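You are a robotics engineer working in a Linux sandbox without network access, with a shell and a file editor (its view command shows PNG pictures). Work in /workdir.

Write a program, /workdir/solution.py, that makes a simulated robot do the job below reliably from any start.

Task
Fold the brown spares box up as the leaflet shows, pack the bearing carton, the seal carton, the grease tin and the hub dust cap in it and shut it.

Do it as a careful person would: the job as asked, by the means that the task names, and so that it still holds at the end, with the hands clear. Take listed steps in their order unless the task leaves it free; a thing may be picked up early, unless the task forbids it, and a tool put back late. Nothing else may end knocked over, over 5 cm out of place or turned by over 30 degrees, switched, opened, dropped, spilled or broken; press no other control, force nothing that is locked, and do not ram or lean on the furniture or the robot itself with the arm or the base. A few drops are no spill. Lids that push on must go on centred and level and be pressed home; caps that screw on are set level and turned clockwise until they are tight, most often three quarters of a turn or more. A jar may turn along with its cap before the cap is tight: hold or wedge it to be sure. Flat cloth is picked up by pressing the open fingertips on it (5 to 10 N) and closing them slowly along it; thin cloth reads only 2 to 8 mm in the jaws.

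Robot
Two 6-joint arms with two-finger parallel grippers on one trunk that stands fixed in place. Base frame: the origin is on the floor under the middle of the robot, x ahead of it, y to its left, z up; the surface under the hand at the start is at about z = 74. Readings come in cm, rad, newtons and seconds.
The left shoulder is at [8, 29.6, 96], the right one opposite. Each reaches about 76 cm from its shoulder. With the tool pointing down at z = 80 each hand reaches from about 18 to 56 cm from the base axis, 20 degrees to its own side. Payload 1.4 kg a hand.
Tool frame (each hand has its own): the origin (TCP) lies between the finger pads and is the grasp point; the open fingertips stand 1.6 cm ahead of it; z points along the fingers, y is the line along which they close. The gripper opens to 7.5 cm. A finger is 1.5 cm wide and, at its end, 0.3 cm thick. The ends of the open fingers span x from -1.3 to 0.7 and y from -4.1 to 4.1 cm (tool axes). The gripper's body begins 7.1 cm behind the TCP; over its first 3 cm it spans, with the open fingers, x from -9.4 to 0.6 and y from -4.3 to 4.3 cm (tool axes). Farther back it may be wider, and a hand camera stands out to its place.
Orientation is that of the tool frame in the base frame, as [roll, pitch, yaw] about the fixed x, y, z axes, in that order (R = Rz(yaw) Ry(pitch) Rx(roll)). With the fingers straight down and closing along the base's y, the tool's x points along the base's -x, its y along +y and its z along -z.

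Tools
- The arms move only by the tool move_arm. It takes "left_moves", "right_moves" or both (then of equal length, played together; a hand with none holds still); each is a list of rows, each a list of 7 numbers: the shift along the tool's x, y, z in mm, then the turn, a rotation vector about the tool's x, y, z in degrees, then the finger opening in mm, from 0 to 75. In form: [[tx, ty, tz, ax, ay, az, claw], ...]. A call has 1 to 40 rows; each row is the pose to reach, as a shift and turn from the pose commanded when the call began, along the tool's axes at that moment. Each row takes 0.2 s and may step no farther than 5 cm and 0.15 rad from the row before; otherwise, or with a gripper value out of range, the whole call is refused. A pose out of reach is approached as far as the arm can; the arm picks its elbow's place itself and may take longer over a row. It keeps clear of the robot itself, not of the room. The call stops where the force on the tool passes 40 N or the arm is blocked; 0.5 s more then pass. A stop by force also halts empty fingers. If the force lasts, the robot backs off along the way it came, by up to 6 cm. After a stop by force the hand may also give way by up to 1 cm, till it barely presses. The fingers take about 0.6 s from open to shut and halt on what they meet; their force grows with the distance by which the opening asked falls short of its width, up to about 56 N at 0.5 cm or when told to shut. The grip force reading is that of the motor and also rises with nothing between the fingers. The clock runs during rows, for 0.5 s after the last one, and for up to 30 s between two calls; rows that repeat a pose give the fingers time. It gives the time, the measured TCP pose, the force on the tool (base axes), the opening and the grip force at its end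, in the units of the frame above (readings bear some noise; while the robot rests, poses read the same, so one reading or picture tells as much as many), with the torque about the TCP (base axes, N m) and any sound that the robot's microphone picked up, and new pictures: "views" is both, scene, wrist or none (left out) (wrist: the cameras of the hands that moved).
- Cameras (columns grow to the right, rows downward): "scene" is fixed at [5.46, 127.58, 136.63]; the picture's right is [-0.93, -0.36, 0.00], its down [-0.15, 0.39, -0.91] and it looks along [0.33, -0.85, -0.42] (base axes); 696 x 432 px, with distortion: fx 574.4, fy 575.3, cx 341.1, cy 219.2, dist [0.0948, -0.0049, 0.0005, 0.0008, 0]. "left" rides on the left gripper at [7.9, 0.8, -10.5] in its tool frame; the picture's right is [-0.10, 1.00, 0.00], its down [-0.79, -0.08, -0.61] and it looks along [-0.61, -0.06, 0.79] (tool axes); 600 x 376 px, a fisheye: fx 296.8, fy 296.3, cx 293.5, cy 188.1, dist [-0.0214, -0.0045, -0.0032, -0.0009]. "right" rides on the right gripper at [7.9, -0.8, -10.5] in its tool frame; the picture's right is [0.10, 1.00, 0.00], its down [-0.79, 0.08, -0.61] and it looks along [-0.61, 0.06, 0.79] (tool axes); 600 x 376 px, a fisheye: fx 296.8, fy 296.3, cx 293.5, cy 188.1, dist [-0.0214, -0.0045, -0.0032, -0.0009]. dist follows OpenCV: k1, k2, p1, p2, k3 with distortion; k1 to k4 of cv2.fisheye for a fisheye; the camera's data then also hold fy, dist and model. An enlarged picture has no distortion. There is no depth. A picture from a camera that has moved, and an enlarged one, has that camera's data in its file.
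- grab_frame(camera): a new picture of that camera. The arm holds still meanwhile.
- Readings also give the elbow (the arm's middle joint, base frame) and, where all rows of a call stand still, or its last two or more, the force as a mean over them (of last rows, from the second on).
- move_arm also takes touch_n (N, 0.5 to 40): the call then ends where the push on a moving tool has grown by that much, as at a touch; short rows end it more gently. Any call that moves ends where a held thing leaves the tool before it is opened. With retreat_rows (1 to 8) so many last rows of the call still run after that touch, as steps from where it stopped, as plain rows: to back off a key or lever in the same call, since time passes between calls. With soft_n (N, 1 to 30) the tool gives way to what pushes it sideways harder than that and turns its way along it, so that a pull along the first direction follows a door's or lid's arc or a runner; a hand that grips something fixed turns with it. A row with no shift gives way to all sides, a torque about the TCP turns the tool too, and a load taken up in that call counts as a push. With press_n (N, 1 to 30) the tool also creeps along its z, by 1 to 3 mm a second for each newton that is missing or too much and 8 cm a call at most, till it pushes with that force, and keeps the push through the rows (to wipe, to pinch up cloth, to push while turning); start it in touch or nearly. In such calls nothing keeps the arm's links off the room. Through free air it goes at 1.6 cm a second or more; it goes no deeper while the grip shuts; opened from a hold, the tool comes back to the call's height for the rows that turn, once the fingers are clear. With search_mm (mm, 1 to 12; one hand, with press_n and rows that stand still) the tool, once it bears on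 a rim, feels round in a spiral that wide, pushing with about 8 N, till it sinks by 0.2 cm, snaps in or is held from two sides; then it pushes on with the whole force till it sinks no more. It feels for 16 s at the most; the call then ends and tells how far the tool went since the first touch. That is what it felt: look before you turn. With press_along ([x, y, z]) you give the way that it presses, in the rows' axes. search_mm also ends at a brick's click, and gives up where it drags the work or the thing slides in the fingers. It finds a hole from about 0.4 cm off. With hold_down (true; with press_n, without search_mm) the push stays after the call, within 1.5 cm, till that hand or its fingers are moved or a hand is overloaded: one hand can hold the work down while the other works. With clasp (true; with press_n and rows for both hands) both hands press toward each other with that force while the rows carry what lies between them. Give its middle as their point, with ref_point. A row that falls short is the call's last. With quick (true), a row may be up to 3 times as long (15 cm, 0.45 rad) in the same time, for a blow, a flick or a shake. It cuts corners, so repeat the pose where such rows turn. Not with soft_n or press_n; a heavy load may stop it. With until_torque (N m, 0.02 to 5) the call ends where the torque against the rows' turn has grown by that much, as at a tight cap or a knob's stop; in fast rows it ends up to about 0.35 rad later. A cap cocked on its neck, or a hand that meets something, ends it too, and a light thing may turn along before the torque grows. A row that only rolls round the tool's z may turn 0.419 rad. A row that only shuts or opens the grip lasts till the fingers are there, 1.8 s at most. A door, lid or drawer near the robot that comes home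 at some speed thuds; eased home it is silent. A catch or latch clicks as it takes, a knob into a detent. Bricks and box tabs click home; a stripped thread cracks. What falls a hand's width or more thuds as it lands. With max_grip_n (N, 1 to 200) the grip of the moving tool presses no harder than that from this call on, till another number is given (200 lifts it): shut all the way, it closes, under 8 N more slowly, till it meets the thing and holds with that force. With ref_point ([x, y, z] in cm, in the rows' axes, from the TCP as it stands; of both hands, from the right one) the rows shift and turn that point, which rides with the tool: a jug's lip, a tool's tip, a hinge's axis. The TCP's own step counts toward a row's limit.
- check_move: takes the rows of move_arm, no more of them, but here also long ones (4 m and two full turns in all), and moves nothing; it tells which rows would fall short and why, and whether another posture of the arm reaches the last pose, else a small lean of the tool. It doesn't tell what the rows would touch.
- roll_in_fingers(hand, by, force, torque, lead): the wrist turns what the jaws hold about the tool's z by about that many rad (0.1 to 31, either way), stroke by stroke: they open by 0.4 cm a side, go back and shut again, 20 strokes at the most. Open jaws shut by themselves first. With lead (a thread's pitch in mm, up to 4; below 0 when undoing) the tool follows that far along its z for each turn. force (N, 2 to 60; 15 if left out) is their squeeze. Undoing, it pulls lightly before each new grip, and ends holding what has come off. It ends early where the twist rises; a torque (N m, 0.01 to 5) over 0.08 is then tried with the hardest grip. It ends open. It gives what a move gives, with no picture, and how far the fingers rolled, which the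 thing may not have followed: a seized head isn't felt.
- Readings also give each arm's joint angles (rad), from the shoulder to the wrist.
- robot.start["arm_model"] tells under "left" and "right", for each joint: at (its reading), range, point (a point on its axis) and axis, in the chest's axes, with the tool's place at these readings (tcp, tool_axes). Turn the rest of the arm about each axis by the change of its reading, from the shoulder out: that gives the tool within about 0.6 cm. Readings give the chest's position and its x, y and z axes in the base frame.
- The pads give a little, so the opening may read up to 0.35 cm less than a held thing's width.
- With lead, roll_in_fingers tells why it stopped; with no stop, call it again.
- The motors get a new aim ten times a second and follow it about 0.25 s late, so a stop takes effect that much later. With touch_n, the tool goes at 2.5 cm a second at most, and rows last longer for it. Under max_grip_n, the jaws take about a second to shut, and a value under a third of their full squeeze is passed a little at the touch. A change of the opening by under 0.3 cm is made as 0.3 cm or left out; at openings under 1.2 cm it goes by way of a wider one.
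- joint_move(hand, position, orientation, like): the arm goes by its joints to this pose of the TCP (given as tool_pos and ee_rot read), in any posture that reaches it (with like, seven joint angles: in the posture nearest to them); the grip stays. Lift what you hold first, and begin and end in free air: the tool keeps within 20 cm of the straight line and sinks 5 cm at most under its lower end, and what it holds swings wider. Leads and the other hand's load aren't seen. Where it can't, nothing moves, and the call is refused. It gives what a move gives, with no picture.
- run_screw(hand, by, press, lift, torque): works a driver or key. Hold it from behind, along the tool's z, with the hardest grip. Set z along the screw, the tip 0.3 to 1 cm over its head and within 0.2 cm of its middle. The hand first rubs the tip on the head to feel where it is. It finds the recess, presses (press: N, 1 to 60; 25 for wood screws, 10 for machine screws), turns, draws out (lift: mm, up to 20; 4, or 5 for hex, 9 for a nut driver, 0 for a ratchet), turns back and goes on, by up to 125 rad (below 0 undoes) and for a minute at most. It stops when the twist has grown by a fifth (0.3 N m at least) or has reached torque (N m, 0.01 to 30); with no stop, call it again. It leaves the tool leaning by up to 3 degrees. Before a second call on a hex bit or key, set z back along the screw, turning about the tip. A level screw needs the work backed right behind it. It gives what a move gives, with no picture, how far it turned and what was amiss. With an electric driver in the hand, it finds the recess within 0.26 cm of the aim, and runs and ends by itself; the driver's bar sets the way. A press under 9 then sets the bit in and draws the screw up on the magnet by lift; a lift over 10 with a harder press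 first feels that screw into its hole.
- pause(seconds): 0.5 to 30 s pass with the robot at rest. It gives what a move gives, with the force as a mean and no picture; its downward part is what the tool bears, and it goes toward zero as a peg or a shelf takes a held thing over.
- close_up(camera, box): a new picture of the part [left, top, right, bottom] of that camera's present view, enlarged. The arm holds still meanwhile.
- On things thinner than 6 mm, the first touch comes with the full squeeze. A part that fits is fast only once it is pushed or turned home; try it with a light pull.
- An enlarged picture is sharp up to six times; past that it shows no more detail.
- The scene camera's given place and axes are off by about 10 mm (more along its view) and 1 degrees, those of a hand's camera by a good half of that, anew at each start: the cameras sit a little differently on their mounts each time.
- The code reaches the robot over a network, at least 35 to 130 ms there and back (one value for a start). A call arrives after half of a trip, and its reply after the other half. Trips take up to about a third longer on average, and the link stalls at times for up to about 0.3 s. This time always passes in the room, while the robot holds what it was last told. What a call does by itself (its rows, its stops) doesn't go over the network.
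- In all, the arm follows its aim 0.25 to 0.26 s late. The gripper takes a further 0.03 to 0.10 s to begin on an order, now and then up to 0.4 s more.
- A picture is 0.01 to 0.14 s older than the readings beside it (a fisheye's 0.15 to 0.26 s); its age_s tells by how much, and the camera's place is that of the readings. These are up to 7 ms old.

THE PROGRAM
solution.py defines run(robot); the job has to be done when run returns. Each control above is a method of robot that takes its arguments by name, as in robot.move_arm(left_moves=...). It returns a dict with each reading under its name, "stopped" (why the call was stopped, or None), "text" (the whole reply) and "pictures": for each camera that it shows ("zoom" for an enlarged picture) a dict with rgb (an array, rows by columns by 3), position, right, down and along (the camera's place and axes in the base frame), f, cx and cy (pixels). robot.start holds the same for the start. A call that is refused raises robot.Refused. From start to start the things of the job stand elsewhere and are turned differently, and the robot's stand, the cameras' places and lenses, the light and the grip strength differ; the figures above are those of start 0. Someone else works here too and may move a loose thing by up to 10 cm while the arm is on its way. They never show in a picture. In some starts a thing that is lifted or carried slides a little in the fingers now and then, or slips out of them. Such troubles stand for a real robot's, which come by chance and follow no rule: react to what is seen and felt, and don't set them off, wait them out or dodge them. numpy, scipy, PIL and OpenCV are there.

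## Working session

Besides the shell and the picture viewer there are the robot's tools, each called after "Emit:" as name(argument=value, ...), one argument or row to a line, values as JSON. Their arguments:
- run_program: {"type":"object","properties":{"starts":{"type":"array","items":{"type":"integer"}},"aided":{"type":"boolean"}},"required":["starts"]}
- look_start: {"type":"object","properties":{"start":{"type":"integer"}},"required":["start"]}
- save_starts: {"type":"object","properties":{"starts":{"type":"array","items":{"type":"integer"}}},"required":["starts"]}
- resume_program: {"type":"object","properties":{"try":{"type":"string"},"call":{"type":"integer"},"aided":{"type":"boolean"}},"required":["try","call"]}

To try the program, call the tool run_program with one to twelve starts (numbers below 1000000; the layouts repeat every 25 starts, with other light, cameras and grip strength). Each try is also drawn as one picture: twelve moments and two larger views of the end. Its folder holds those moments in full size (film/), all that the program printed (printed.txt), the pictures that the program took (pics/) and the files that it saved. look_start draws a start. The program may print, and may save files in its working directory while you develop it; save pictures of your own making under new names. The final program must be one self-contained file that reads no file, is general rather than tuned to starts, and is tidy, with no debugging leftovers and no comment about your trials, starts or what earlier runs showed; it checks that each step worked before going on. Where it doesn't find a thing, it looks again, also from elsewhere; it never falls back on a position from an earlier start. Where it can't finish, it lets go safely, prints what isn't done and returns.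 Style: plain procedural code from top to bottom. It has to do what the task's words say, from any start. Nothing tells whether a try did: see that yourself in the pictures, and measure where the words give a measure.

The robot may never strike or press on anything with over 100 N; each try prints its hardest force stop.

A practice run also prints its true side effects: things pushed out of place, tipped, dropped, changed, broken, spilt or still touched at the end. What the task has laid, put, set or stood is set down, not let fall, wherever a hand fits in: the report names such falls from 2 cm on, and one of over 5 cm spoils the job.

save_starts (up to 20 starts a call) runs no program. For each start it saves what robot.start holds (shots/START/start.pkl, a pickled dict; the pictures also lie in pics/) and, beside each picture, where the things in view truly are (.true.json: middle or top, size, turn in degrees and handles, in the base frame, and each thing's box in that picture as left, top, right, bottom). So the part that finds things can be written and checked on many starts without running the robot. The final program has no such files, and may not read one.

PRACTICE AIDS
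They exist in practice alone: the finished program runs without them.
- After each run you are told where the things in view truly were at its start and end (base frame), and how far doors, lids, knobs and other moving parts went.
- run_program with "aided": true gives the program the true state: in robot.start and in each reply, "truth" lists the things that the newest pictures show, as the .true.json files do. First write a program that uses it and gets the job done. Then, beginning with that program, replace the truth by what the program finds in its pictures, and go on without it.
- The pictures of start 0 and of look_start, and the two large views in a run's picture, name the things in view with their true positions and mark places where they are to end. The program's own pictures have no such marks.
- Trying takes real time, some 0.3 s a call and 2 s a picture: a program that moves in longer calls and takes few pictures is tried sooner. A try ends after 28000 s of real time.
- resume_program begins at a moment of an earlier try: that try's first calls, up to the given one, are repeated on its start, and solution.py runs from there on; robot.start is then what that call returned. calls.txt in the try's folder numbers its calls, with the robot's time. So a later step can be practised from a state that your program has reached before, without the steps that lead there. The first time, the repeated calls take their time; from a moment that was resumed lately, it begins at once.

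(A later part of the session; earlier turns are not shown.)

```bash
cd /workdir && cat src/d_fold.py
```

```text
# ---------------------------------------------------------------- hand poses in the box frame

def aim_at(at, along, camera, point=(0, 0, 1.6)):
    """Pose of a tool that points along a way, its camera to one side and its point at a place (all box frame)."""
    z = unit(along)
    x = unit(camera - np.dot(camera, z) * z)
    return box_frame() @ pose(at, np.column_stack([x, BOX["mirror"] * np.cross(z, x), z])) @ pose(-np.asarray(point, float))


def slant(toward, degrees):
    """A way that leans from straight down toward a level way."""
    return np.sin(np.radians(degrees)) * unit(toward) - np.cos(np.radians(degrees)) * Z


def astride(way, at, tilt, point=(0, 0, 1.6)):
    """Pose of jaws that close across a crease, the fingers tilted outward over it and leaning along it."""
    along = slant(way["out"], tilt) * np.cos(np.radians(way["lean"])) + way["toward"] * np.sin(np.radians(way["lean"]))
    return aim_at(at + way["shift"] * way["toward"], along, -way["toward"], point)


def inner_tip(way, width):
    """The middle of the rounded end of the finger that is on the floor panel's side, in the tool frame."""
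    side = -np.sign(astride(way, 0 * Z, 0)[:3, 1] @ from_box(way["out"]))
    return np.array([0.5 * np.sign(way["lean"]), side * (width / 2 + 0.16), 1.44])


def outer_tip(way, width):
    return inner_tip(way, width) * [1, -1, 1]


def on_panel(name, angle, inside):
    """The point so far inside the free edge of a panel that is folded by the angle."""
    panel, angles = PANELS[name], dict.fromkeys(PANELS, 0.0)
    angles[name] = angle
    return carry(panel_frames(angles)[name], panel["crease"] + (panel["length"] - inside) * panel["out"])


def box_dots(but=None):
    frames = panel_frames(BOX["angles"])
    return np.vstack([carry(box_frame() @ frames[name], panel["dots"]) for name, panel in PANELS.items() if name != but])


def room(hand, tool, dots):
    """How well a pose suits an arm: the least of its margins to joint ends, the robot's body, the table and the dots."""
    q = joint_angles(hand, tool @ ARM[hand]["warp"])
    balls = np.vstack([HAND_BALLS, (-8.4, 0, -5.2, 1.5)])
    link = about(Z, -SIDE[hand] * np.degrees(q[0])) @ about(Y, np.degrees(sum(q[1:4]))) @ Z
    centres = np.vstack([carry(tool, balls[:, :3]), carry(tool, [-4.4, 0, -16.63]) - 7.4 * link])
    radii = np.r_[balls[:, 3], 3.5]
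    body = np.hypot(np.maximum(centres[:, 0] - BODY_FRONT, 0), np.maximum(centres[:, 2] - BODY_TOP, 0)) - radii
    things = cdist(centres, dots).min(1) - radii
    return min(25 * (slack(q) - 0.05), body.min() - 2, 5 * (np.min(centres[:, 2] - radii) - TABLE - 0.4), 4 * (things.min() - 0.4))


def best_way(name, spots, places, leans, press=0):
    """The hand, its side, lean and place along a crease that leave the most room at the spots (point, tilt) and can press."""
    out, best = PANELS[name]["out"], dict(margin=-99, score=-99)
    shifts = [box_frame(place) @ inverse(box_frame()) for place in places]
    dots = [carry(shift, box_dots(name)) for shift in shifts]
    aside = 4 if name.endswith("side") else 2 if name == "inner wall" else 3.5
    for hand, toward, lean, shift in product(HANDS, (np.cross(out, Z), np.cross(Z, out)), leans, (0, aside, -aside)):
        way = dict(hand=hand, out=out, toward=toward, lean=lean, shift=shift)
        q = joint_angles(hand, astride(way, *spots[-1]))
        cost, margin = 0.04 * abs(lean) + 0.1 * abs(shift) + 0.7 * give(hand, q, 1.6 * Z, -press * Z)[1], 6
        for (at, tilt), i in product(spots, range(len(places))):
            if margin - cost > best["score"]:
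                margin = min(margin, room(hand, shifts[i] @ astride(way, at, tilt), dots[i]))
        if margin - cost > best["score"]:
            best = dict(way, margin=margin, score=margin - cost)
    show(name, best)  # dev
    return best


def come_over(way, tool, grip):
    """Send the other hand to its rest, bring this one to a pose over the box and see that the box is still there."""
    if way.get("margin", 0) < -3:
        raise Failed("the panel is out of reach")
    to_rest(OTHER[way["hand"]])
    swing(way["hand"], tool, grip, rest=2)
    check_box(way["hand"])


def expect_card(hand):
    if not 0.08 < opening(hand) < 0.9:
        raise Failed(f"the {hand} hand missed the card")


def hold_down(hand, at, force, along, camera, check=False):
    """Press the shut fingertips on a point of the box and leave them there."""
    tool = aim_at(np.asarray(at, float), along, camera)
    swing(hand, raised(tool, 8), 0, rest=2)
    if check:
        check_box(hand)
    go({hand: [raised(tool, 1)]})
    go({hand: [tool] + [(tool, 0, -share * force * Z) for share in (0.3, 0.6, 1)]}, speed=4)


def let_go(hand):
    tool = ARM[hand]["aim"]
    go({hand: [(tool, 0, 0 * Z), raised(tool, 1), raised(backed(tool, 7), 1)]})


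# ---------------------------------------------------------------- sliding the box to where the hands reach a step best

SIDES = ("near side", "far side")
# Where the box lies (x, y, turn) for each step, for a lid that lies to the right.
STATIONS = FOR_SIDES, FOR_FRONT, FOR_WINGS, FOR_LID = (42, -3, 134), (40, 4.5, 167), (30.3, 18, 226), (39, 2.5, 202)


def change_to(station):
    """The slide and turn that bring the box to a station."""
    x, y, yaw = station
    change = np.array([x, y, yaw] if BOX["mirror"] > 0 else [x, -y, 180 - yaw]) - BOX["place"]
    return np.r_[change[:2], wrap(change[2])]


def swept_ground():
    """Points on the table that the box passes over on its way through all the stations."""
    stops = [BOX["place"]] + [BOX["place"] + change_to(station) for station in STATIONS]
    flat = np.vstack([panel["dots"] for panel in PANELS.values()])
    return cKDTree(np.vstack([carry(box_frame(place), flat)[:, :2] for a, b in zip(stops, stops[1:]) for place in np.linspace(a, b, 8)]))


def is_at(station):
    change = change_to(station)
    return np.linalg.norm(change[:2]) < 2 and abs(change[2]) < 4.5


def slide_flat(change):
    """Press a fingertip on each end of the flat blank and slide it along the table."""
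    spots = [[(0, -17.7), (11.4, -12), (-11.4, -12), (0, -11.8)], [(0, 34), (-10.4, 26), (10.4, 26), (0, 28), (0, 20)]]
    dots, paths = box_dots(), {}
    for share in (1, 0.7, 0.4):
        places, paths = [BOX["place"] + part * change for part in np.linspace(0, share, 7)], {}
        for hand, choices in zip(BOX["hands"], spots):
            for spot in choices:
                tips = [carry(box_frame(place), (*spot, 0.3)) for place in places]
                path = [hand_pose(hand, tip, np.clip(2.5 * (span(hand, tip) - 40), 0, 40)) for tip in tips]
                if hand not in paths and min(room(hand, tool, dots) for tool in path) > 1:
                    paths[hand] = path
                    print("  slide", hand, spot, share)  # dev
        if len(paths) == 2:
            break
    else:
        raise Failed("the flat box is out of reach")
    to_rest(HANDS[1])
    for hand, path in paths.items():
        swing(hand, raised(path[0], 4), 0)
    go({hand: [raised(path[0], 1), path[0], (path[0], 0, -8 * Z)] for hand, path in paths.items()}, speed=4)
    for hand, path in paths.items():
        ways = np.gradient([tool[:3, 3] for tool in path], axis=0)
        paths[hand] = [(tool, 0, 3.5 * way / (np.linalg.norm(way) + 0.1) - 8 * Z) for tool, way in zip(path, ways)]
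    go(paths, speed=6, rest=2)
    go({hand: [(path[-1][0], 0, 0 * Z), raised(path[-1][0], 5)] for hand, path in paths.items()})
    BOX["place"] = BOX["place"] + 0.85 * share * change


def slide_to(station, handles=SIDES):
    """Slide the box to a station: by a side wall, once one stands. In a locked box it is eased outward, out of the wing's way."""
    change, outward = change_to(station), 3 * (BOX["angles"]["front wall"] > 82)
    handles = [name for name in handles if BOX["angles"][name] > 55]
    if not handles:
        return slide_flat(change)
    places, ways = [BOX["place"] + share * change for share in np.linspace(0, 1, 9)], []
    for name in handles:
        at, tilt = on_panel(name, BOX["angles"][name], 2), min(BOX["angles"][name], 88) - 90 - outward
        ways.append(dict(best_way(name, [(at, tilt), (at + 5 * Z, tilt)], places[::4], (0, 15, -15, 30)), at=at, tilt=tilt))
    way = max(ways, key=lambda way: way["score"])
    hand, tool = way["hand"], astride(way, way["at"], way["tilt"])
    come_over(way, raised(backed(tool, 3.5), 2), 35)
    go({hand: [backed(tool, 3.5), tool, (tool, 0)]}, speed=6, rest=2, max_grip_n=200)
    expect_card(hand)
    path = [box_frame(place) @ inverse(box_frame()) @ tool for place in places]
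    BOX["place"] = places[-1]
    go({hand: [raised(tool, 0.15) for tool in path] + path[-1:]}, speed=9, rest=2)
    go({hand: [(path[-1], 30), backed(path[-1], 5)]})


# ---------------------------------------------------------------- folding a panel whose neighbour lies on the table

def pinch_up(name):
    """Press one fingertip on the neighbour, close the other on the panel's edge and tilt the hand, which lifts the edge.

    Tells whether the edge was felt between the fingers all the way up."""
    length, edge, start = PANELS[name]["length"], on_panel(name, 0, 0), on_panel(name, 0, 3.5)
    way = best_way(name, [(on_panel(name, 57, length / 2), 57), (start + 5 * Z, -5), (start, -5)], [BOX["place"]], (0, 8, -8, 14, 20), 26)
    hand, inward, width, shut = way["hand"], -from_box(way["out"]), length + 1.15, 10 * length - 7
    wide, firm, held_to = width + 0.8, 26 - 2 * min(ARM[hand]["stops"], 2), 0

    def at(height, tilt, width, inside):
        return astride(way, edge - (inside + 0.16) * way["out"] + height * Z, tilt, inner_tip(way, width))

    come_over(way, at(5.5, -5, wide, width), 10 * wide)
    ARM[hand]["touch"] = inner_tip(way, 3)
    go({hand: [at(1.2, -5, wide, width)]})
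    go({hand: [at(0.5, -4.5, wide, width)] + [(at(0.4, -3.5, wide, width), 10 * wide, -push * Z) for push in (6, 13, 19, firm - 3)]},
       speed=3, rest=1)
    go({hand: [(at(0.4, -3.5, width, width), shut)]}, speed=30, rest=5, max_grip_n=20)
    for tilt, press, push, rest in ((3, firm, 7, 0), (11, firm, 7, 0), (20, firm, 5, 3), (21, 18, 2, 3), (22, 13, 0, 3),
                                    (40, 20, 1, 0), (57, 14, 0, 1), (30, 12, 0, 0)):
        width = opening(hand)
        if tilt in (21, 22) and width < shut / 10 + 0.7:
            continue  # the fingertip has slid into the crease already
        ARM[hand]["touch"] = inner_tip(way, width)
        go({hand: [(at(0.3, tilt, width, width + 0.008 * min(tilt, 44)), shut, push * inward - press * Z)]}, speed=4, rest=rest)
        if tilt == 57: tell("pinched", hand)  # dev
        if STATE["reading"][hand + "_finger_force"] < 2.5 and opening(hand) < shut / 10 + 0.25:
            break
        held_to = max(held_to, tilt)
    width = opening(hand)
    go({hand: [(at(0.3, tilt, width, width + 0.3), 10 * width + 2, -8 * Z), (at(0.3, tilt, width + 1.5, width + 0.3), 10 * width + 15),
               (at(0.4, tilt, width + 1.5, width + 0.3), 10 * width + 15, 0 * Z), at(4.5, 10, width + 1.5, width + 0.3)]}, speed=6)
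    ARM[hand]["touch"] = 1.6 * Z
    return held_to == 57


def lift(name):
    """Tell whether a panel stands high enough to be taken by its faces, and pinch it up if not.

    A small angle is hard to see, so after one good pinch or two poor ones the panel gets the benefit of the doubt."""
    if BOX["angles"][name] > (7 if BOX["pinched"][name] >= 1 else 33):
        BOX["angles"][name] = max(BOX["angles"][name], 24)
        return True
    BOX["pinched"][name] += 1 if pinch_up(name) else 0.5
    return False


def face_grip(name, way, angle):
    """Pose that holds a panel by its faces at an angle; below 68 degrees the jaws scissor it."""
    tilt = max(angle - 90, -22)
    across = 2.0 * np.sin(np.radians(90 + tilt - angle))
    return astride(way, on_panel(name, angle, 2.0) + across / 2 * slant(way["out"], 90 + tilt), tilt)


def grip_and_bend(name, way, most):
    """Take a lifted panel by its faces and bend it to the angle most."""
    hand, begin, press = way["hand"], BOX["angles"][name], -6 * Z
    tool, width = face_grip(name, way, begin), 20 * np.sin(np.radians(max(68 - begin, 0)))
    come_over(way, raised(backed(tool, 2.5), 3), width + 16)
    BOX["pinched"][name] = 0
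    go({hand: [backed(tool, 2.5), tool]}, speed=5, rest=1)
    go({hand: [(tool, width + 3), (tool, 0, press / 2)]}, speed=4, rest=1, max_grip_n=20)
    go({hand: [(face_grip(name, way, angle), 0, press) for angle in np.linspace(begin, max(begin, 68), 7)[1:]]}, speed=4, rest=2, max_grip_n=200)
    expect_card(hand)
    go({hand: [face_grip(name, way, angle) for angle in np.linspace(max(begin, 68), most, 10)[1:]]}, speed=7, rest=3)
    expect_card(hand)


def crease(name):
    """Bend a lifted panel right over and bear down on it, so that it springs back only to upright: a wing a little past it."""
    begin, (most, last, force) = BOX["angles"][name], (150, 93, 24) if name.endswith("side") else (154, 99, 18)
    first = (on_panel(name, begin, 1.2), max(begin - 90, -22))
    spots = [(on_panel(name, most, 2), most - 90), (first[0] + 4 * Z, first[1]), first, (on_panel(name, 105, 2), 15)]
    way = best_way(name, spots, [BOX["place"]], (0, 15, -15, 30))
    hand, inward = way["hand"], -from_box(way["out"])
    grip_and_bend(name, way, most)
    tool = face_grip(name, way, most)
    go({hand: [(tool, 0, 6 * inward - 15 * Z), (tool, 0, 7 * inward - force * Z)]}, speed=5, rest=25, may_stop=True)
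    tell("hard", hand)  # dev
    go({hand: [(tool, 0, -6 * Z)]})
    tool = face_grip(name, way, last)
    go({hand: [face_grip(name, way, angle) for angle in np.linspace(most, last, 6)[1:]] + [(tool, 0, 0 * Z), (tool, 35), tool, backed(tool, 4)]})
    BOX["angles"].update({other: -17 for other, panel in PANELS.items() if panel["parent"] == name}, **{name: most - 62})


# ---------------------------------------------------------------- the ears

def ear_grip(name, angle, flip):
    """Pose that holds an ear by its faces from above, the camera toward the ear's end (flip 1) or its crease (-1)."""
    panel = PANELS[name]
    frame = panel_frames({**BOX["angles"], name: angle, panel["parent"]: 87})[name]
    up = PANELS[panel["parent"]]["out"]
    at = carry(frame, panel["crease"] + (3.8 + 0.5 * flip) * panel["out"] + 0.8 * up)
    return aim_at(at, frame[:3, :3] @ -up, flip * frame[:3, :3] @ panel["out"])


def turn_ear(name, hand):
    """Roll an ear inward and keep it there a while, so that it springs back only as far as its wall's place."""
    most = 162 if "back" in name else 152
    begin, dots, best = BOX["angles"][name], box_dots(), (0, 0)
    for flip in (1, -1):
        for angle in np.linspace(begin, most, 60):
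            tool = ear_grip(name, angle, flip)
            if min(room(hand, tool, dots), room(hand, raised(tool, 3), dots)) < 0:
                break
            best = max(best, (angle, flip))
    most, flip = best
    print("  ear", name, hand, flip, round(most))  # dev
    if most < 125:
        raise Failed(f"the {name} is out of reach")
    tool = ear_grip(name, begin, flip)
    swing(hand, raised(tool, 6), 32, rest=0)
    go({hand: [backed(tool, 2.5), tool, (tool, 0)]}, speed=6, rest=2, max_grip_n=200)
    expect_card(hand)
    go({hand: [ear_grip(name, angle, flip) for angle in np.linspace(begin, most, 16)[1:]]}, speed=9, rest=25)
    tell("ear", hand)  # dev
    BOX["angles"][name] = most - 65
    tool = ear_grip(name, most - 63, flip)
    go({hand: [ear_grip(name, angle, flip) for angle in np.linspace(most, most - 63, 7)[1:]] + [(tool, 24), tool, backed(tool, 5)]}, speed=9)


def turn_ears(names, hand):
    """Turn ears in with one hand while the other holds the end of the box that is on its own side."""
    holder = OTHER[hand]
    at = np.array([0, -11 if holder == BOX["hands"][0] else 29, 0.3])
    to_rest(hand)
    hold_down(holder, at, 10, slant(-at[1] * Y, 20), carry(inverse(box_frame()), [6, 30 * SIDE[holder], TABLE]) - at, check=True)
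    for name in names:
        turn_ear(name, hand)
    let_go(holder)


# ---------------------------------------------------------------- the front wall

LATCHED = {"front wall": 90, "wall top": 84, "inner wall": 96, "near front ear": 90, "far front ear": 90}


def front_way(shift):
    return dict(hand=BOX["hands"][0], out=-Y, toward=-X, lean=0, shift=shift)


def hold_floor():
    hold_down(BOX["hands"][1], (1.5, 2.8, 0.3), 22, slant(-Y, 25), X)


def raise_front():
    """Bend the inner wall over, then pull the front wall upright by it."""
    way = front_way(0)
    hand = way["hand"]

    def grip(front, total):
        frame = panel_frames({**BOX["angles"], "front wall": front, "wall top": 0, "inner wall": total - front})["inner wall"]
        return astride(way, carry(frame, [0, -18.24, 0.15]), total - 90)

    grip_and_bend("inner wall", way, 120)
    go({hand: [(grip(0, total), 0, 0 * Z) for total in (110, 100)]})
    BOX["angles"]["inner wall"] = 100
    hold_floor()
    for low, high, push in ((0, 30, 4 * Z), (30, 88, 4 * from_box(Y) + 4 * Z)):
        go({hand: [(grip(front, 100 + front / 22), 0, push) for front in np.linspace(low, high, 7)[1:]]}, speed=6, rest=1)
    tell("front up", hand)  # dev
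    tool = grip(55, 112)
    go({hand: [(grip(77, 107), 0, 0 * Z), grip(66, 109), tool, (tool, 45), tool, backed(tool, 4.5)]})
    BOX["angles"].update({"front wall": 40, "inner wall": 56})
    let_go(OTHER[hand])


def roll_over():
    """Push the front wall upright with one finger, roll the inner wall down with the other and press till the tabs click."""
    way, inward = front_way(-4), from_box(Y)
    hand = way["hand"]

    def at(y, z, tilt, width, push=0, down=0, lean=0):
        tool = astride(dict(way, lean=lean), np.array([0, y - 9.15, z]), tilt, outer_tip(way, width))
        return tool, 10 * width, push * inward - down * Z

    def rolled(angle, push, down):
        cos, sin = np.cos(np.radians(angle)), np.sin(np.radians(angle))
        outer = np.array([-0.56, 3.0])
        across = np.array([-0.52 - 3.2 * cos + 0.31 * sin, 6.11 + 3.2 * sin + 0.31 * cos]) - outer
        return at(*outer, -np.degrees(np.arctan2(across[1], across[0])), np.linalg.norm(across) - 0.32, push, down)

    to_rest(OTHER[hand])
    swing(hand, at(-9, 13, -35, 5)[0], 50, rest=2)
    check_box(hand)
    hold_floor()
    go({hand: [at(-11, 9, -45, 5), at(-10, 3.2, -52, 5), at(-6, 3.2, -52, 5, 1), at(-3, 3.2, -52, 5, 1, 1)]})
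    go({hand: [rolled(160, 1, 2)] + [rolled(angle, 0, 5 if angle < 200 else 8) for angle in range(170, 230, 10)]}, speed=4, rest=2)
    go({hand: [at(-0.4, 2.7, -5, 2.2, 1, 8)]}, speed=3, rest=1)
    go({hand: [(at(-0.3, 2.6, 0, 0.96)[0], 0, -8 * Z)]}, speed=3, rest=4, max_grip_n=200)
    tell("pinched", hand)  # dev
    STATE["clicks"] = 0
    if opening(hand) < 1.3:
        tool = at(-0.3, 1.3, 0, 0.96, lean=-18)[0]
        go({hand: [(at(-0.3, 1.8, 0, 0.96, lean=-10)[0], 13, -3 * Z)]}, speed=4, rest=1)
        ARM[hand]["touch"] = np.array([-8.5, 0, -6.1])
        go({hand: [(tool, 13, -force * Z) for force in (8, 18, 25)]}, speed=3, rest=2)
        for grip in (7.5, 7, 6, 0, 0):
            if STATE["clicks"] < 2:
                go({hand: [(tool, grip)]}, speed=30, rest=5)
                go({hand: [(tool, 13)]}, speed=30, rest=5)
                tell(f"cycle {grip}", hand)  # dev
        go({hand: [(tool, 13, 0 * Z)]}, speed=5)
        ARM[hand]["touch"] = 1.6 * Z
    tool = ARM[hand]["aim"]
    go({hand: [(tool, 30, 0 * Z), raised(tool, 9)]})
    if STATE["clicks"]:
        BOX["angles"].update(LATCHED)
    let_go(OTHER[hand])


# ---------------------------------------------------------------- the back wall and the lid

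def raise_lid():
    """Take the flap and by it fold the lid's crease, then the back wall's, then the flap's own."""
    holder, hand = BOX["hands"]
    way = dict(hand=hand, out=Y, toward=-X, lean=38, shift=0)

    def grip(back, lid, flap, pull=0):
        frames = panel_frames({**BOX["angles"], "back wall": back, "lid": lid, "lid flap": flap})
        tool = astride(way, carry(frames["lid flap"], [0, 34.3, 0.15]), back + lid + flap - 90)
        return tool, 0, pull * from_box(frames["lid"][:3, 1])

    grip_and_bend("lid flap", way, 68)
    go({hand: [grip(0, 0, 68)]})
    BOX["angles"]["lid flap"] = 68
    hold_down(holder, (0, 11.5, 0.3), 15, slant(Y, 20), about(Z, 300) @ X)
    go({hand: [(grip(0, lid, 70 - lid)[0], 0, 2 * Z) for lid in (10, 20, 30, 40, 55)]}, speed=6, rest=1)
    go({hand: [grip(0, 40, 30), grip(0, 22, 48)]}, speed=6)
    BOX["angles"].update({"lid": 22, "lid flap": 48})
    let_go(holder)
    hold_down(holder, (0, -2, 0.3), 22, [0.05, 0.63, -1], -Y)
    go({hand: [grip(0, 35, 35), grip(0, 50, 20), grip(20, 50, 0, 5), grip(45, 42, -15, 4), grip(70, 32, -15, 5), grip(88, 25, -15, 6)]},
       speed=6, rest=2)
    go({hand: [grip(65, 22, -5), grip(45, 18, 15), grip(33, 14, 40), grip(33, 14, 70), grip(33, 14, 105)]}, rest=2)
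    tool = grip(36, 18, 55)[0]
    go({hand: [tool, (tool, 35), tool, backed(tool, 5)]})
    BOX["angles"].update({"back wall": 24, "lid": 23, "lid flap": 51})
    let_go(holder)


def shut_lid():
    """One hand pushes the back wall and the lid over and backs them; the other tucks the flap in and presses the lid home."""
    front, rear = BOX["hands"]
    forward, way = -from_box(Y), dict(out=Y, toward=-X, lean=0, shift=0)
    leaning = dict(way, lean=25)

    def behind(y, z, tilt, width=0, push=0):
        return astride(leaning, np.array([0, y, z]), tilt, inner_tip(leaning, width)), 10 * width, push * forward

    def backing(y, tilt, push):
        return astride(leaning, np.array([0, y, 3.4]), tilt, outer_tip(leaning, 7.3)), 73, push * forward

    def fork(lid, flap, push=0):
        frames = panel_frames({**BOX["angles"], "back wall": 90, "lid": lid, "lid flap": flap})
        lower = carry(frames["lid flap"], [0, 34.75, -0.16])
        across = carry(frames["lid"], [0, 30.25, -0.16]) - lower
        width = np.linalg.norm(across) - 0.32
        tool = astride(way, lower, np.degrees(np.arctan2(across[2], across[1])), inner_tip(way, width))
        return tool, 10 * width, push * from_box(frames["lid flap"][:3, 2])

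    def on_top(z, tilt, width, down):
        return astride(way, np.array([0, -6.3, z]), tilt, outer_tip(way, width)), 10 * width, -down * Z

    stop = astride(way, np.array([0, -9.6, 3.5]), 55)
    come_over(dict(hand=front), raised(backed(stop, 4), 5), 0)
    swing(rear, behind(26, 7, -55)[0], 0)
    go({front: [backed(stop, 3), stop], rear: [behind(23, 7.3, -63), behind(19, 7.5, -70)]})
    go({front: [stop, (stop, 0, -1.5 * forward)], rear: [behind(14, 8.5, -68, 0, 2), behind(9.2, 10, -68, 0, 2)]}, speed=6, rest=1)
    go({rear: [backing(12, -68, 1), backing(9.6, -66, 2), backing(9.5, -44, 2)]}, speed=4, rest=1)
    tell("backed")  # dev
    go({front: [(backed(stop, 6), 40, 0 * Z), raised(backed(stop, 6), 11), raised(fork(54, 51)[0], 3)]})
    steps = ((63, 51, 0), (65, 78, 2.5), (69, 98, 4.5), (71, 104, 5), (78, 103, 4.5))
    go({front: [fork(*step) for step in steps], rear: [backing(9.5, -44, 1 + 0.6 * step[2]) for step in steps]}, speed=3, rest=1)
    tell("tucked", front)  # dev
    go({front: [on_top(8.9, 20, 3.2, 1), on_top(7, 0, 2.3, 3), on_top(5.8, 0, 2.3, 8)], rear: [backing(9.5, -44, 1)]}, speed=4, rest=3)
    go({front: [on_top(6, 0, 2.3, 0), on_top(14, 0, 2.3, 0), on_top(24, 0, 2.3, 0)],
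        rear: [backing(14, -55, 0), behind(20, 8, -62), behind(26, 7, -55)]})
    BOX["angles"].update({"back wall": 44, "lid": 25})  # the arms keep clear of an open lid till it is seen to be shut
```

```bash
cd /workdir && cat src/e_run.py
```

```text
# ---------------------------------------------------------------- carrying the parts

def part_grip(place, heading, lean):
    """Pose of jaws round a part that lies on the table, the fingers leaning toward a heading."""
    return backed(pose([place[0], place[1], TABLE + 0.85 + 0.005 * lean], about(Z, heading) @ about(Y, -lean) @ DOWN), 1.1)


def grip_room(hand, tool, dots):
    """How well a grip suits an arm, the way in and out and the room for the open fingers counted."""
    fingers = finger_balls(7.2)
    spare = min(np.min(cdist(carry(backed(tool, back), fingers[:, :3]), dots).min(1) - fingers[:, 3]) for back in (0, 2, 4))
    return min(3, 4 * (spare + 0.5), *(room(hand, near, dots) for near in (tool, raised(tool, 3), backed(tool, 7))))


def best_grip(name):
    """The margin, heading and lean of the best grip on a part."""
    part = PARTS[name]
    hand, place, dots = part["hand"], part["place"], obstacles(name)
    dots = np.vstack([dots[0], dots[(np.linalg.norm(dots[:, :2] - place[:2], axis=1) < 30) & (dots[:, 2] > TABLE + 0.5)]])
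    home, grips = bearing(hand, place), []
    faces = place[2] + np.arange(0, 360, 90) if part["square"] else home + np.arange(-90, 91, 30)
    for face, askew, lean in product(faces, (0, 10, -10, 18, -18) if part["square"] else (0,), (12, 20, 30, 40, 48)):
        aside = abs(wrap(face + askew - home))
        if aside < 100:
            margin = grip_room(hand, part_grip(place, face + askew, lean), dots)
            grips.append((margin - 0.03 * lean - 0.1 * abs(askew) - 0.005 * aside, margin, face + askew, lean))
    return max(grips)[1:]


def pull_in(name):
    """Press on a part that is too far to grip and slide it toward the shoulder."""
    part, dots = PARTS[name], obstacles()
    hand, top = part["hand"], np.r_[part["place"][:2], TABLE + part["height"]]
    inward = -about(Z, bearing(hand, top)) @ X
    poses = [hand_pose(hand, top + 0.5 * inward, lean, 0, roll) for lean in (40, 48, 58, 68) for roll in (0, 90, -90)]
    tool = max(poses, key=lambda tool: min(2, room(hand, tool, dots), room(hand, raised(tool, 3), dots)))
    end = pose(10 * inward) @ tool
    swing(hand, raised(tool, 3), 0)
    go({hand: [tool, (tool, 0, -5 * Z), (tool, 0, 2 * inward - 5 * Z), end, (end, 0, 0 * Z), raised(end, 4)]}, speed=5)
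    part["place"][:2] += 8 * inward[:2]


def take(name):
    """Go to a part, looking again when the fingers are just above it, and grip it. Gives the grip's lean."""
    part = PARTS[name]
    hand = part["hand"]
    to_rest(OTHER[hand])
    for _ in range(5):
        if not find_part(name):
            raise Failed(f"the {name} is not where it was")
        margin, heading, lean = best_grip(name)
        print(f"  grip {name} {margin:.1f} {wrap(heading - bearing(hand, part['place'])):.0f} {lean}")  # dev
        if margin < 0 and span(hand, part["place"]) > 55:
            pull_in(name)
            continue
        if margin < -2:
            raise Failed(f"there is no room to grip the {name}")
        grip, above = part_grip(part["place"], heading, lean), 3.2 / np.cos(np.radians(lean))
        swing(hand, backed(grip, 8))
        go({hand: [backed(grip, above)]}, speed=6, rest=2)
        if sight_part(name, False):
            grip = part_grip(part["place"], heading, lean)
            go({hand: [backed(grip, above - 0.5), grip]}, speed=6, rest=1)
            go({hand: [(grip, 0)]}, speed=30, rest=4, max_grip_n=20)
            if holds(name):
                return lean
            go({hand: [(grip, 75)]}, speed=30, rest=2)
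        go({hand: [backed(grip, 8)]})
    raise Failed(f"the {name} could not be gripped")


def holds(name):
    return -0.5 < opening(PARTS[name]["hand"]) - PARTS[name]["width"] < 1.0


def set_down(name, tool):
    hand = PARTS[name]["hand"]
    go({hand: [raised(tool, 1)]}, speed=6)
    go({hand: [(tool, 0, -3 * Z), tool, tool, (tool, 0, 0 * Z)]}, speed=3, rest=1)
    held = holds(name)
    go({hand: [(tool, min(10 * PARTS[name]["width"] + 8, 75))]}, speed=30, rest=2, may_stop=True)
    go({hand: [raised(tool, 8 if span(hand, tool[:3, 3]) < 55 else 4)]})
    ARM[hand]["load"] = np.zeros((0, 4))
    if not held:
        raise Failed(f"the {name} slipped out of the fingers")


def carry_part(name, goal, height):
    """Carry a gripped part at a height to a pose and set it down; if the way is barred, put it back."""
    part, hand = PARTS[name], PARTS[name]["hand"]
    grip = ARM[hand]["aim"]
    corners = carry(inverse(grip), part_corners(name, part["place"])[::1 if part["square"] else 3])
    ARM[hand]["load"], STATE["taking"] = np.c_[corners, np.full(len(corners), 0.3)], name
    try:
        go({hand: [raised(grip, height if span(hand, part["place"]) < 55 else 3)]})
        swing(hand, raised(goal, height), rest=2)
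        if holds(name) and height > 5:
            check_box(hand)
    except Failed:
        if holds(name):
            swing(hand, raised(grip, height))
            set_down(name, grip)
        raise
    finally:
        STATE["taking"] = None
    if not holds(name):
        raise Failed(f"the {name} slipped out of the fingers")
    set_down(name, goal)
    moved = goal @ inverse(grip) @ on_table(*part["place"])
    part["place"] = np.array([moved[0, 3], moved[1, 3], np.degrees(np.arctan2(moved[1, 0], moved[0, 0]))])


def park(name):
    """Set a part down beside the robot, out of the way of the folding and within easy reach."""
    part, hand, swept = PARTS[name], PARTS[name]["hand"], swept_ground()
    if swept.query(part["place"][:2])[0] > 7 and span(hand, part["place"]) < 52:
        return
    lean = take(name)
    others = [other["place"][:2] for other in PARTS.values() if other is not part]
    dots, spots = box_dots(), []
    for spot in product(range(24, 60), SIDE[hand] * np.arange(32, 60)):
        spare = min(swept.query(spot)[0] - 5, 1.5 * (STATE["busy"].query(spot)[0] - 3), cdist([spot], others).min() - 8,
                    0.5 * (54 - span(hand, spot)), room(hand, part_grip(spot, bearing(hand, spot), lean), dots[::20]), 4)
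        spots.append((spare - 0.02 * np.linalg.norm(spot - part["place"][:2]), spot))
    spot = max(spots)[1]
    print("  park", name, np.round(max(spots)[0], 1), np.array(spot))  # dev
    carry_part(name, part_grip(spot, bearing(hand, spot), lean), 3.5)


def pack(name):
    """Set a part down in its quarter of the floor: the front hand fills the front row, the other the back row."""
    part, hand = PARTS[name], PARTS[name]["hand"]
    at = carry(inverse(box_frame()), np.r_[part["place"][:2], TABLE])
    inside = abs(at[0]) < 6 and -6.2 < at[1] < 6.5
    try:
        lean = take(name)
    except Failed:
        if not inside or not find_part(name):
            raise
        back_off()
        part["packed"] = True
        return
    in_front = hand == BOX["hands"][0]
    column = sum(other["hand"] == hand and "packed" in other for other in PARTS.values())
    spot = carry(box_frame(), [7 * column - 3.5, -3.8 if in_front else 3.4, 0])
    way = from_box(Y if in_front else -X)
    goal = part_grip(spot, np.degrees(np.arctan2(way[1], way[0])), lean)
    below = [other["height"] for other in PARTS.values() if "packed" in other and np.linalg.norm(other["place"][:2] - spot[:2]) < 5.3]
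    carry_part(name, raised(goal, 0.3 + max(below, default=0)), 7.5)
    part["packed"] = True


def move_part(name, step):
    """Do a step with a part; after a mishap find the box and the parts again and start the step anew."""
    for _ in range(5):
        try:
            return step(name)
        except Failed as failure:
            print(f"Trying again: {failure}.")
            back_off()
            look()
            survey()
    raise Failed(f"the {name} could not be moved")


# ---------------------------------------------------------------- the steps of the leaflet

EARS = ("near back ear", "near front ear", "far front ear", "far back ear")


def stand_up(name, station):
    """Fold a side wall or a lid wing upright. Like each step below, it does one thing and tells whether all was done already."""
    if BOX["angles"][name] > 82:
        return True
    if not is_at(station):
        slide_to(station)
    elif lift(name):
        crease(name)


def lift_inner_wall():
    """Lift the inner wall's edge while the ears are not yet in the hand's way."""
    if is_at(FOR_FRONT):
        return lift("inner wall")
    slide_to(FOR_FRONT)


def fold_ears():
    names = [name for name in EARS if BOX["angles"][name] < 55]
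    if not names:
        return True
    if not is_at(FOR_FRONT):
        slide_to(FOR_FRONT)
    elif names == [EARS[-1]]:
        turn_ears(names, BOX["hands"][1])
    else:
        turn_ears([name for name in names if name != EARS[-1]], BOX["hands"][0])


def fold_front():
    if BOX["angles"]["front wall"] > 82 and BOX["angles"]["wall top"] > 70:
        BOX["angles"].update(LATCHED)
        return True
    if not is_at(FOR_FRONT):
        slide_to(FOR_FRONT)
    elif BOX["angles"]["front wall"] > 25:
        roll_over()
    elif lift("inner wall"):
        raise_front()


def fold_back():
    if BOX["angles"]["back wall"] > 12 and BOX["angles"]["lid flap"] > 35:
        return True
    if not is_at(FOR_LID):
        slide_to(FOR_LID)
    elif lift("lid flap"):
        raise_lid()


def shut():
    if BOX["angles"]["back wall"] > 80 and BOX["angles"]["back wall"] + BOX["angles"]["lid"] > 175:
        return True
    if STATE.pop("lid tried", False):  # a wing may have caught on a side wall that leans in
        for name in SIDES:
            slide_to(FOR_LID, [name])
    elif not is_at(FOR_LID):
        slide_to(FOR_LID)
    else:
        shut_lid()
        STATE["lid tried"] = True


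def work(what, panels, step, *arguments):
    """Go on with a step, looking at the box and the panels after each move, until it is seen to be done."""
    for _ in range(12):
        try:
            if step(*arguments):
                return
        except Failed as failure:
            print(f"Trying again: {failure}.")
            back_off()
        look(*panels)
    raise Failed(f"{what} could not be done")


def do_job():
    calibrate()
    survey()
    for i, name in enumerate(sorted(PARTS, key=lambda name: -PARTS[name]["place"][1])):
        PARTS[name]["hand"] = HANDS[i // 2]
    for name in sorted(PARTS, key=lambda name: -abs(PARTS[name]["place"][1])):
        move_part(name, park)
    look()
    for side in ("near", "far"):
        work(f"the {side} side wall", (f"{side} side", f"{side} front ear", f"{side} back ear"), stand_up, f"{side} side", FOR_SIDES)
    work("lifting the inner wall", ("inner wall",), lift_inner_wall)
    work("the ears", EARS, fold_ears)
    work("the front wall", ("front wall", "inner wall"), fold_front)
    for name in ("far lid wing", "near lid wing"):
        work(f"the {name}", (name,), stand_up, name, FOR_WINGS)
    work("the back wall", ("back wall", "lid", "lid flap"), fold_back)
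    for name in sorted(PARTS, key=lambda name: BOX["hands"].index(PARTS[name]["hand"])):
        move_part(name, pack)
    look("back wall", "lid", "lid flap")
    work("shutting the lid", ("back wall", "lid", "lid flap"), shut)


def run(robot):
    start_arms(robot)
    try:
        do_job()
        print("The box is folded, packed and shut.")
    except Failed as failure:
        print(f"Not finished: {failure}.")
        back_off()
    for hand in HANDS:
        try:
            to_rest(hand)
        except Failed as failure:
            print(f"The {hand} hand stays where it is: {failure}.")
```

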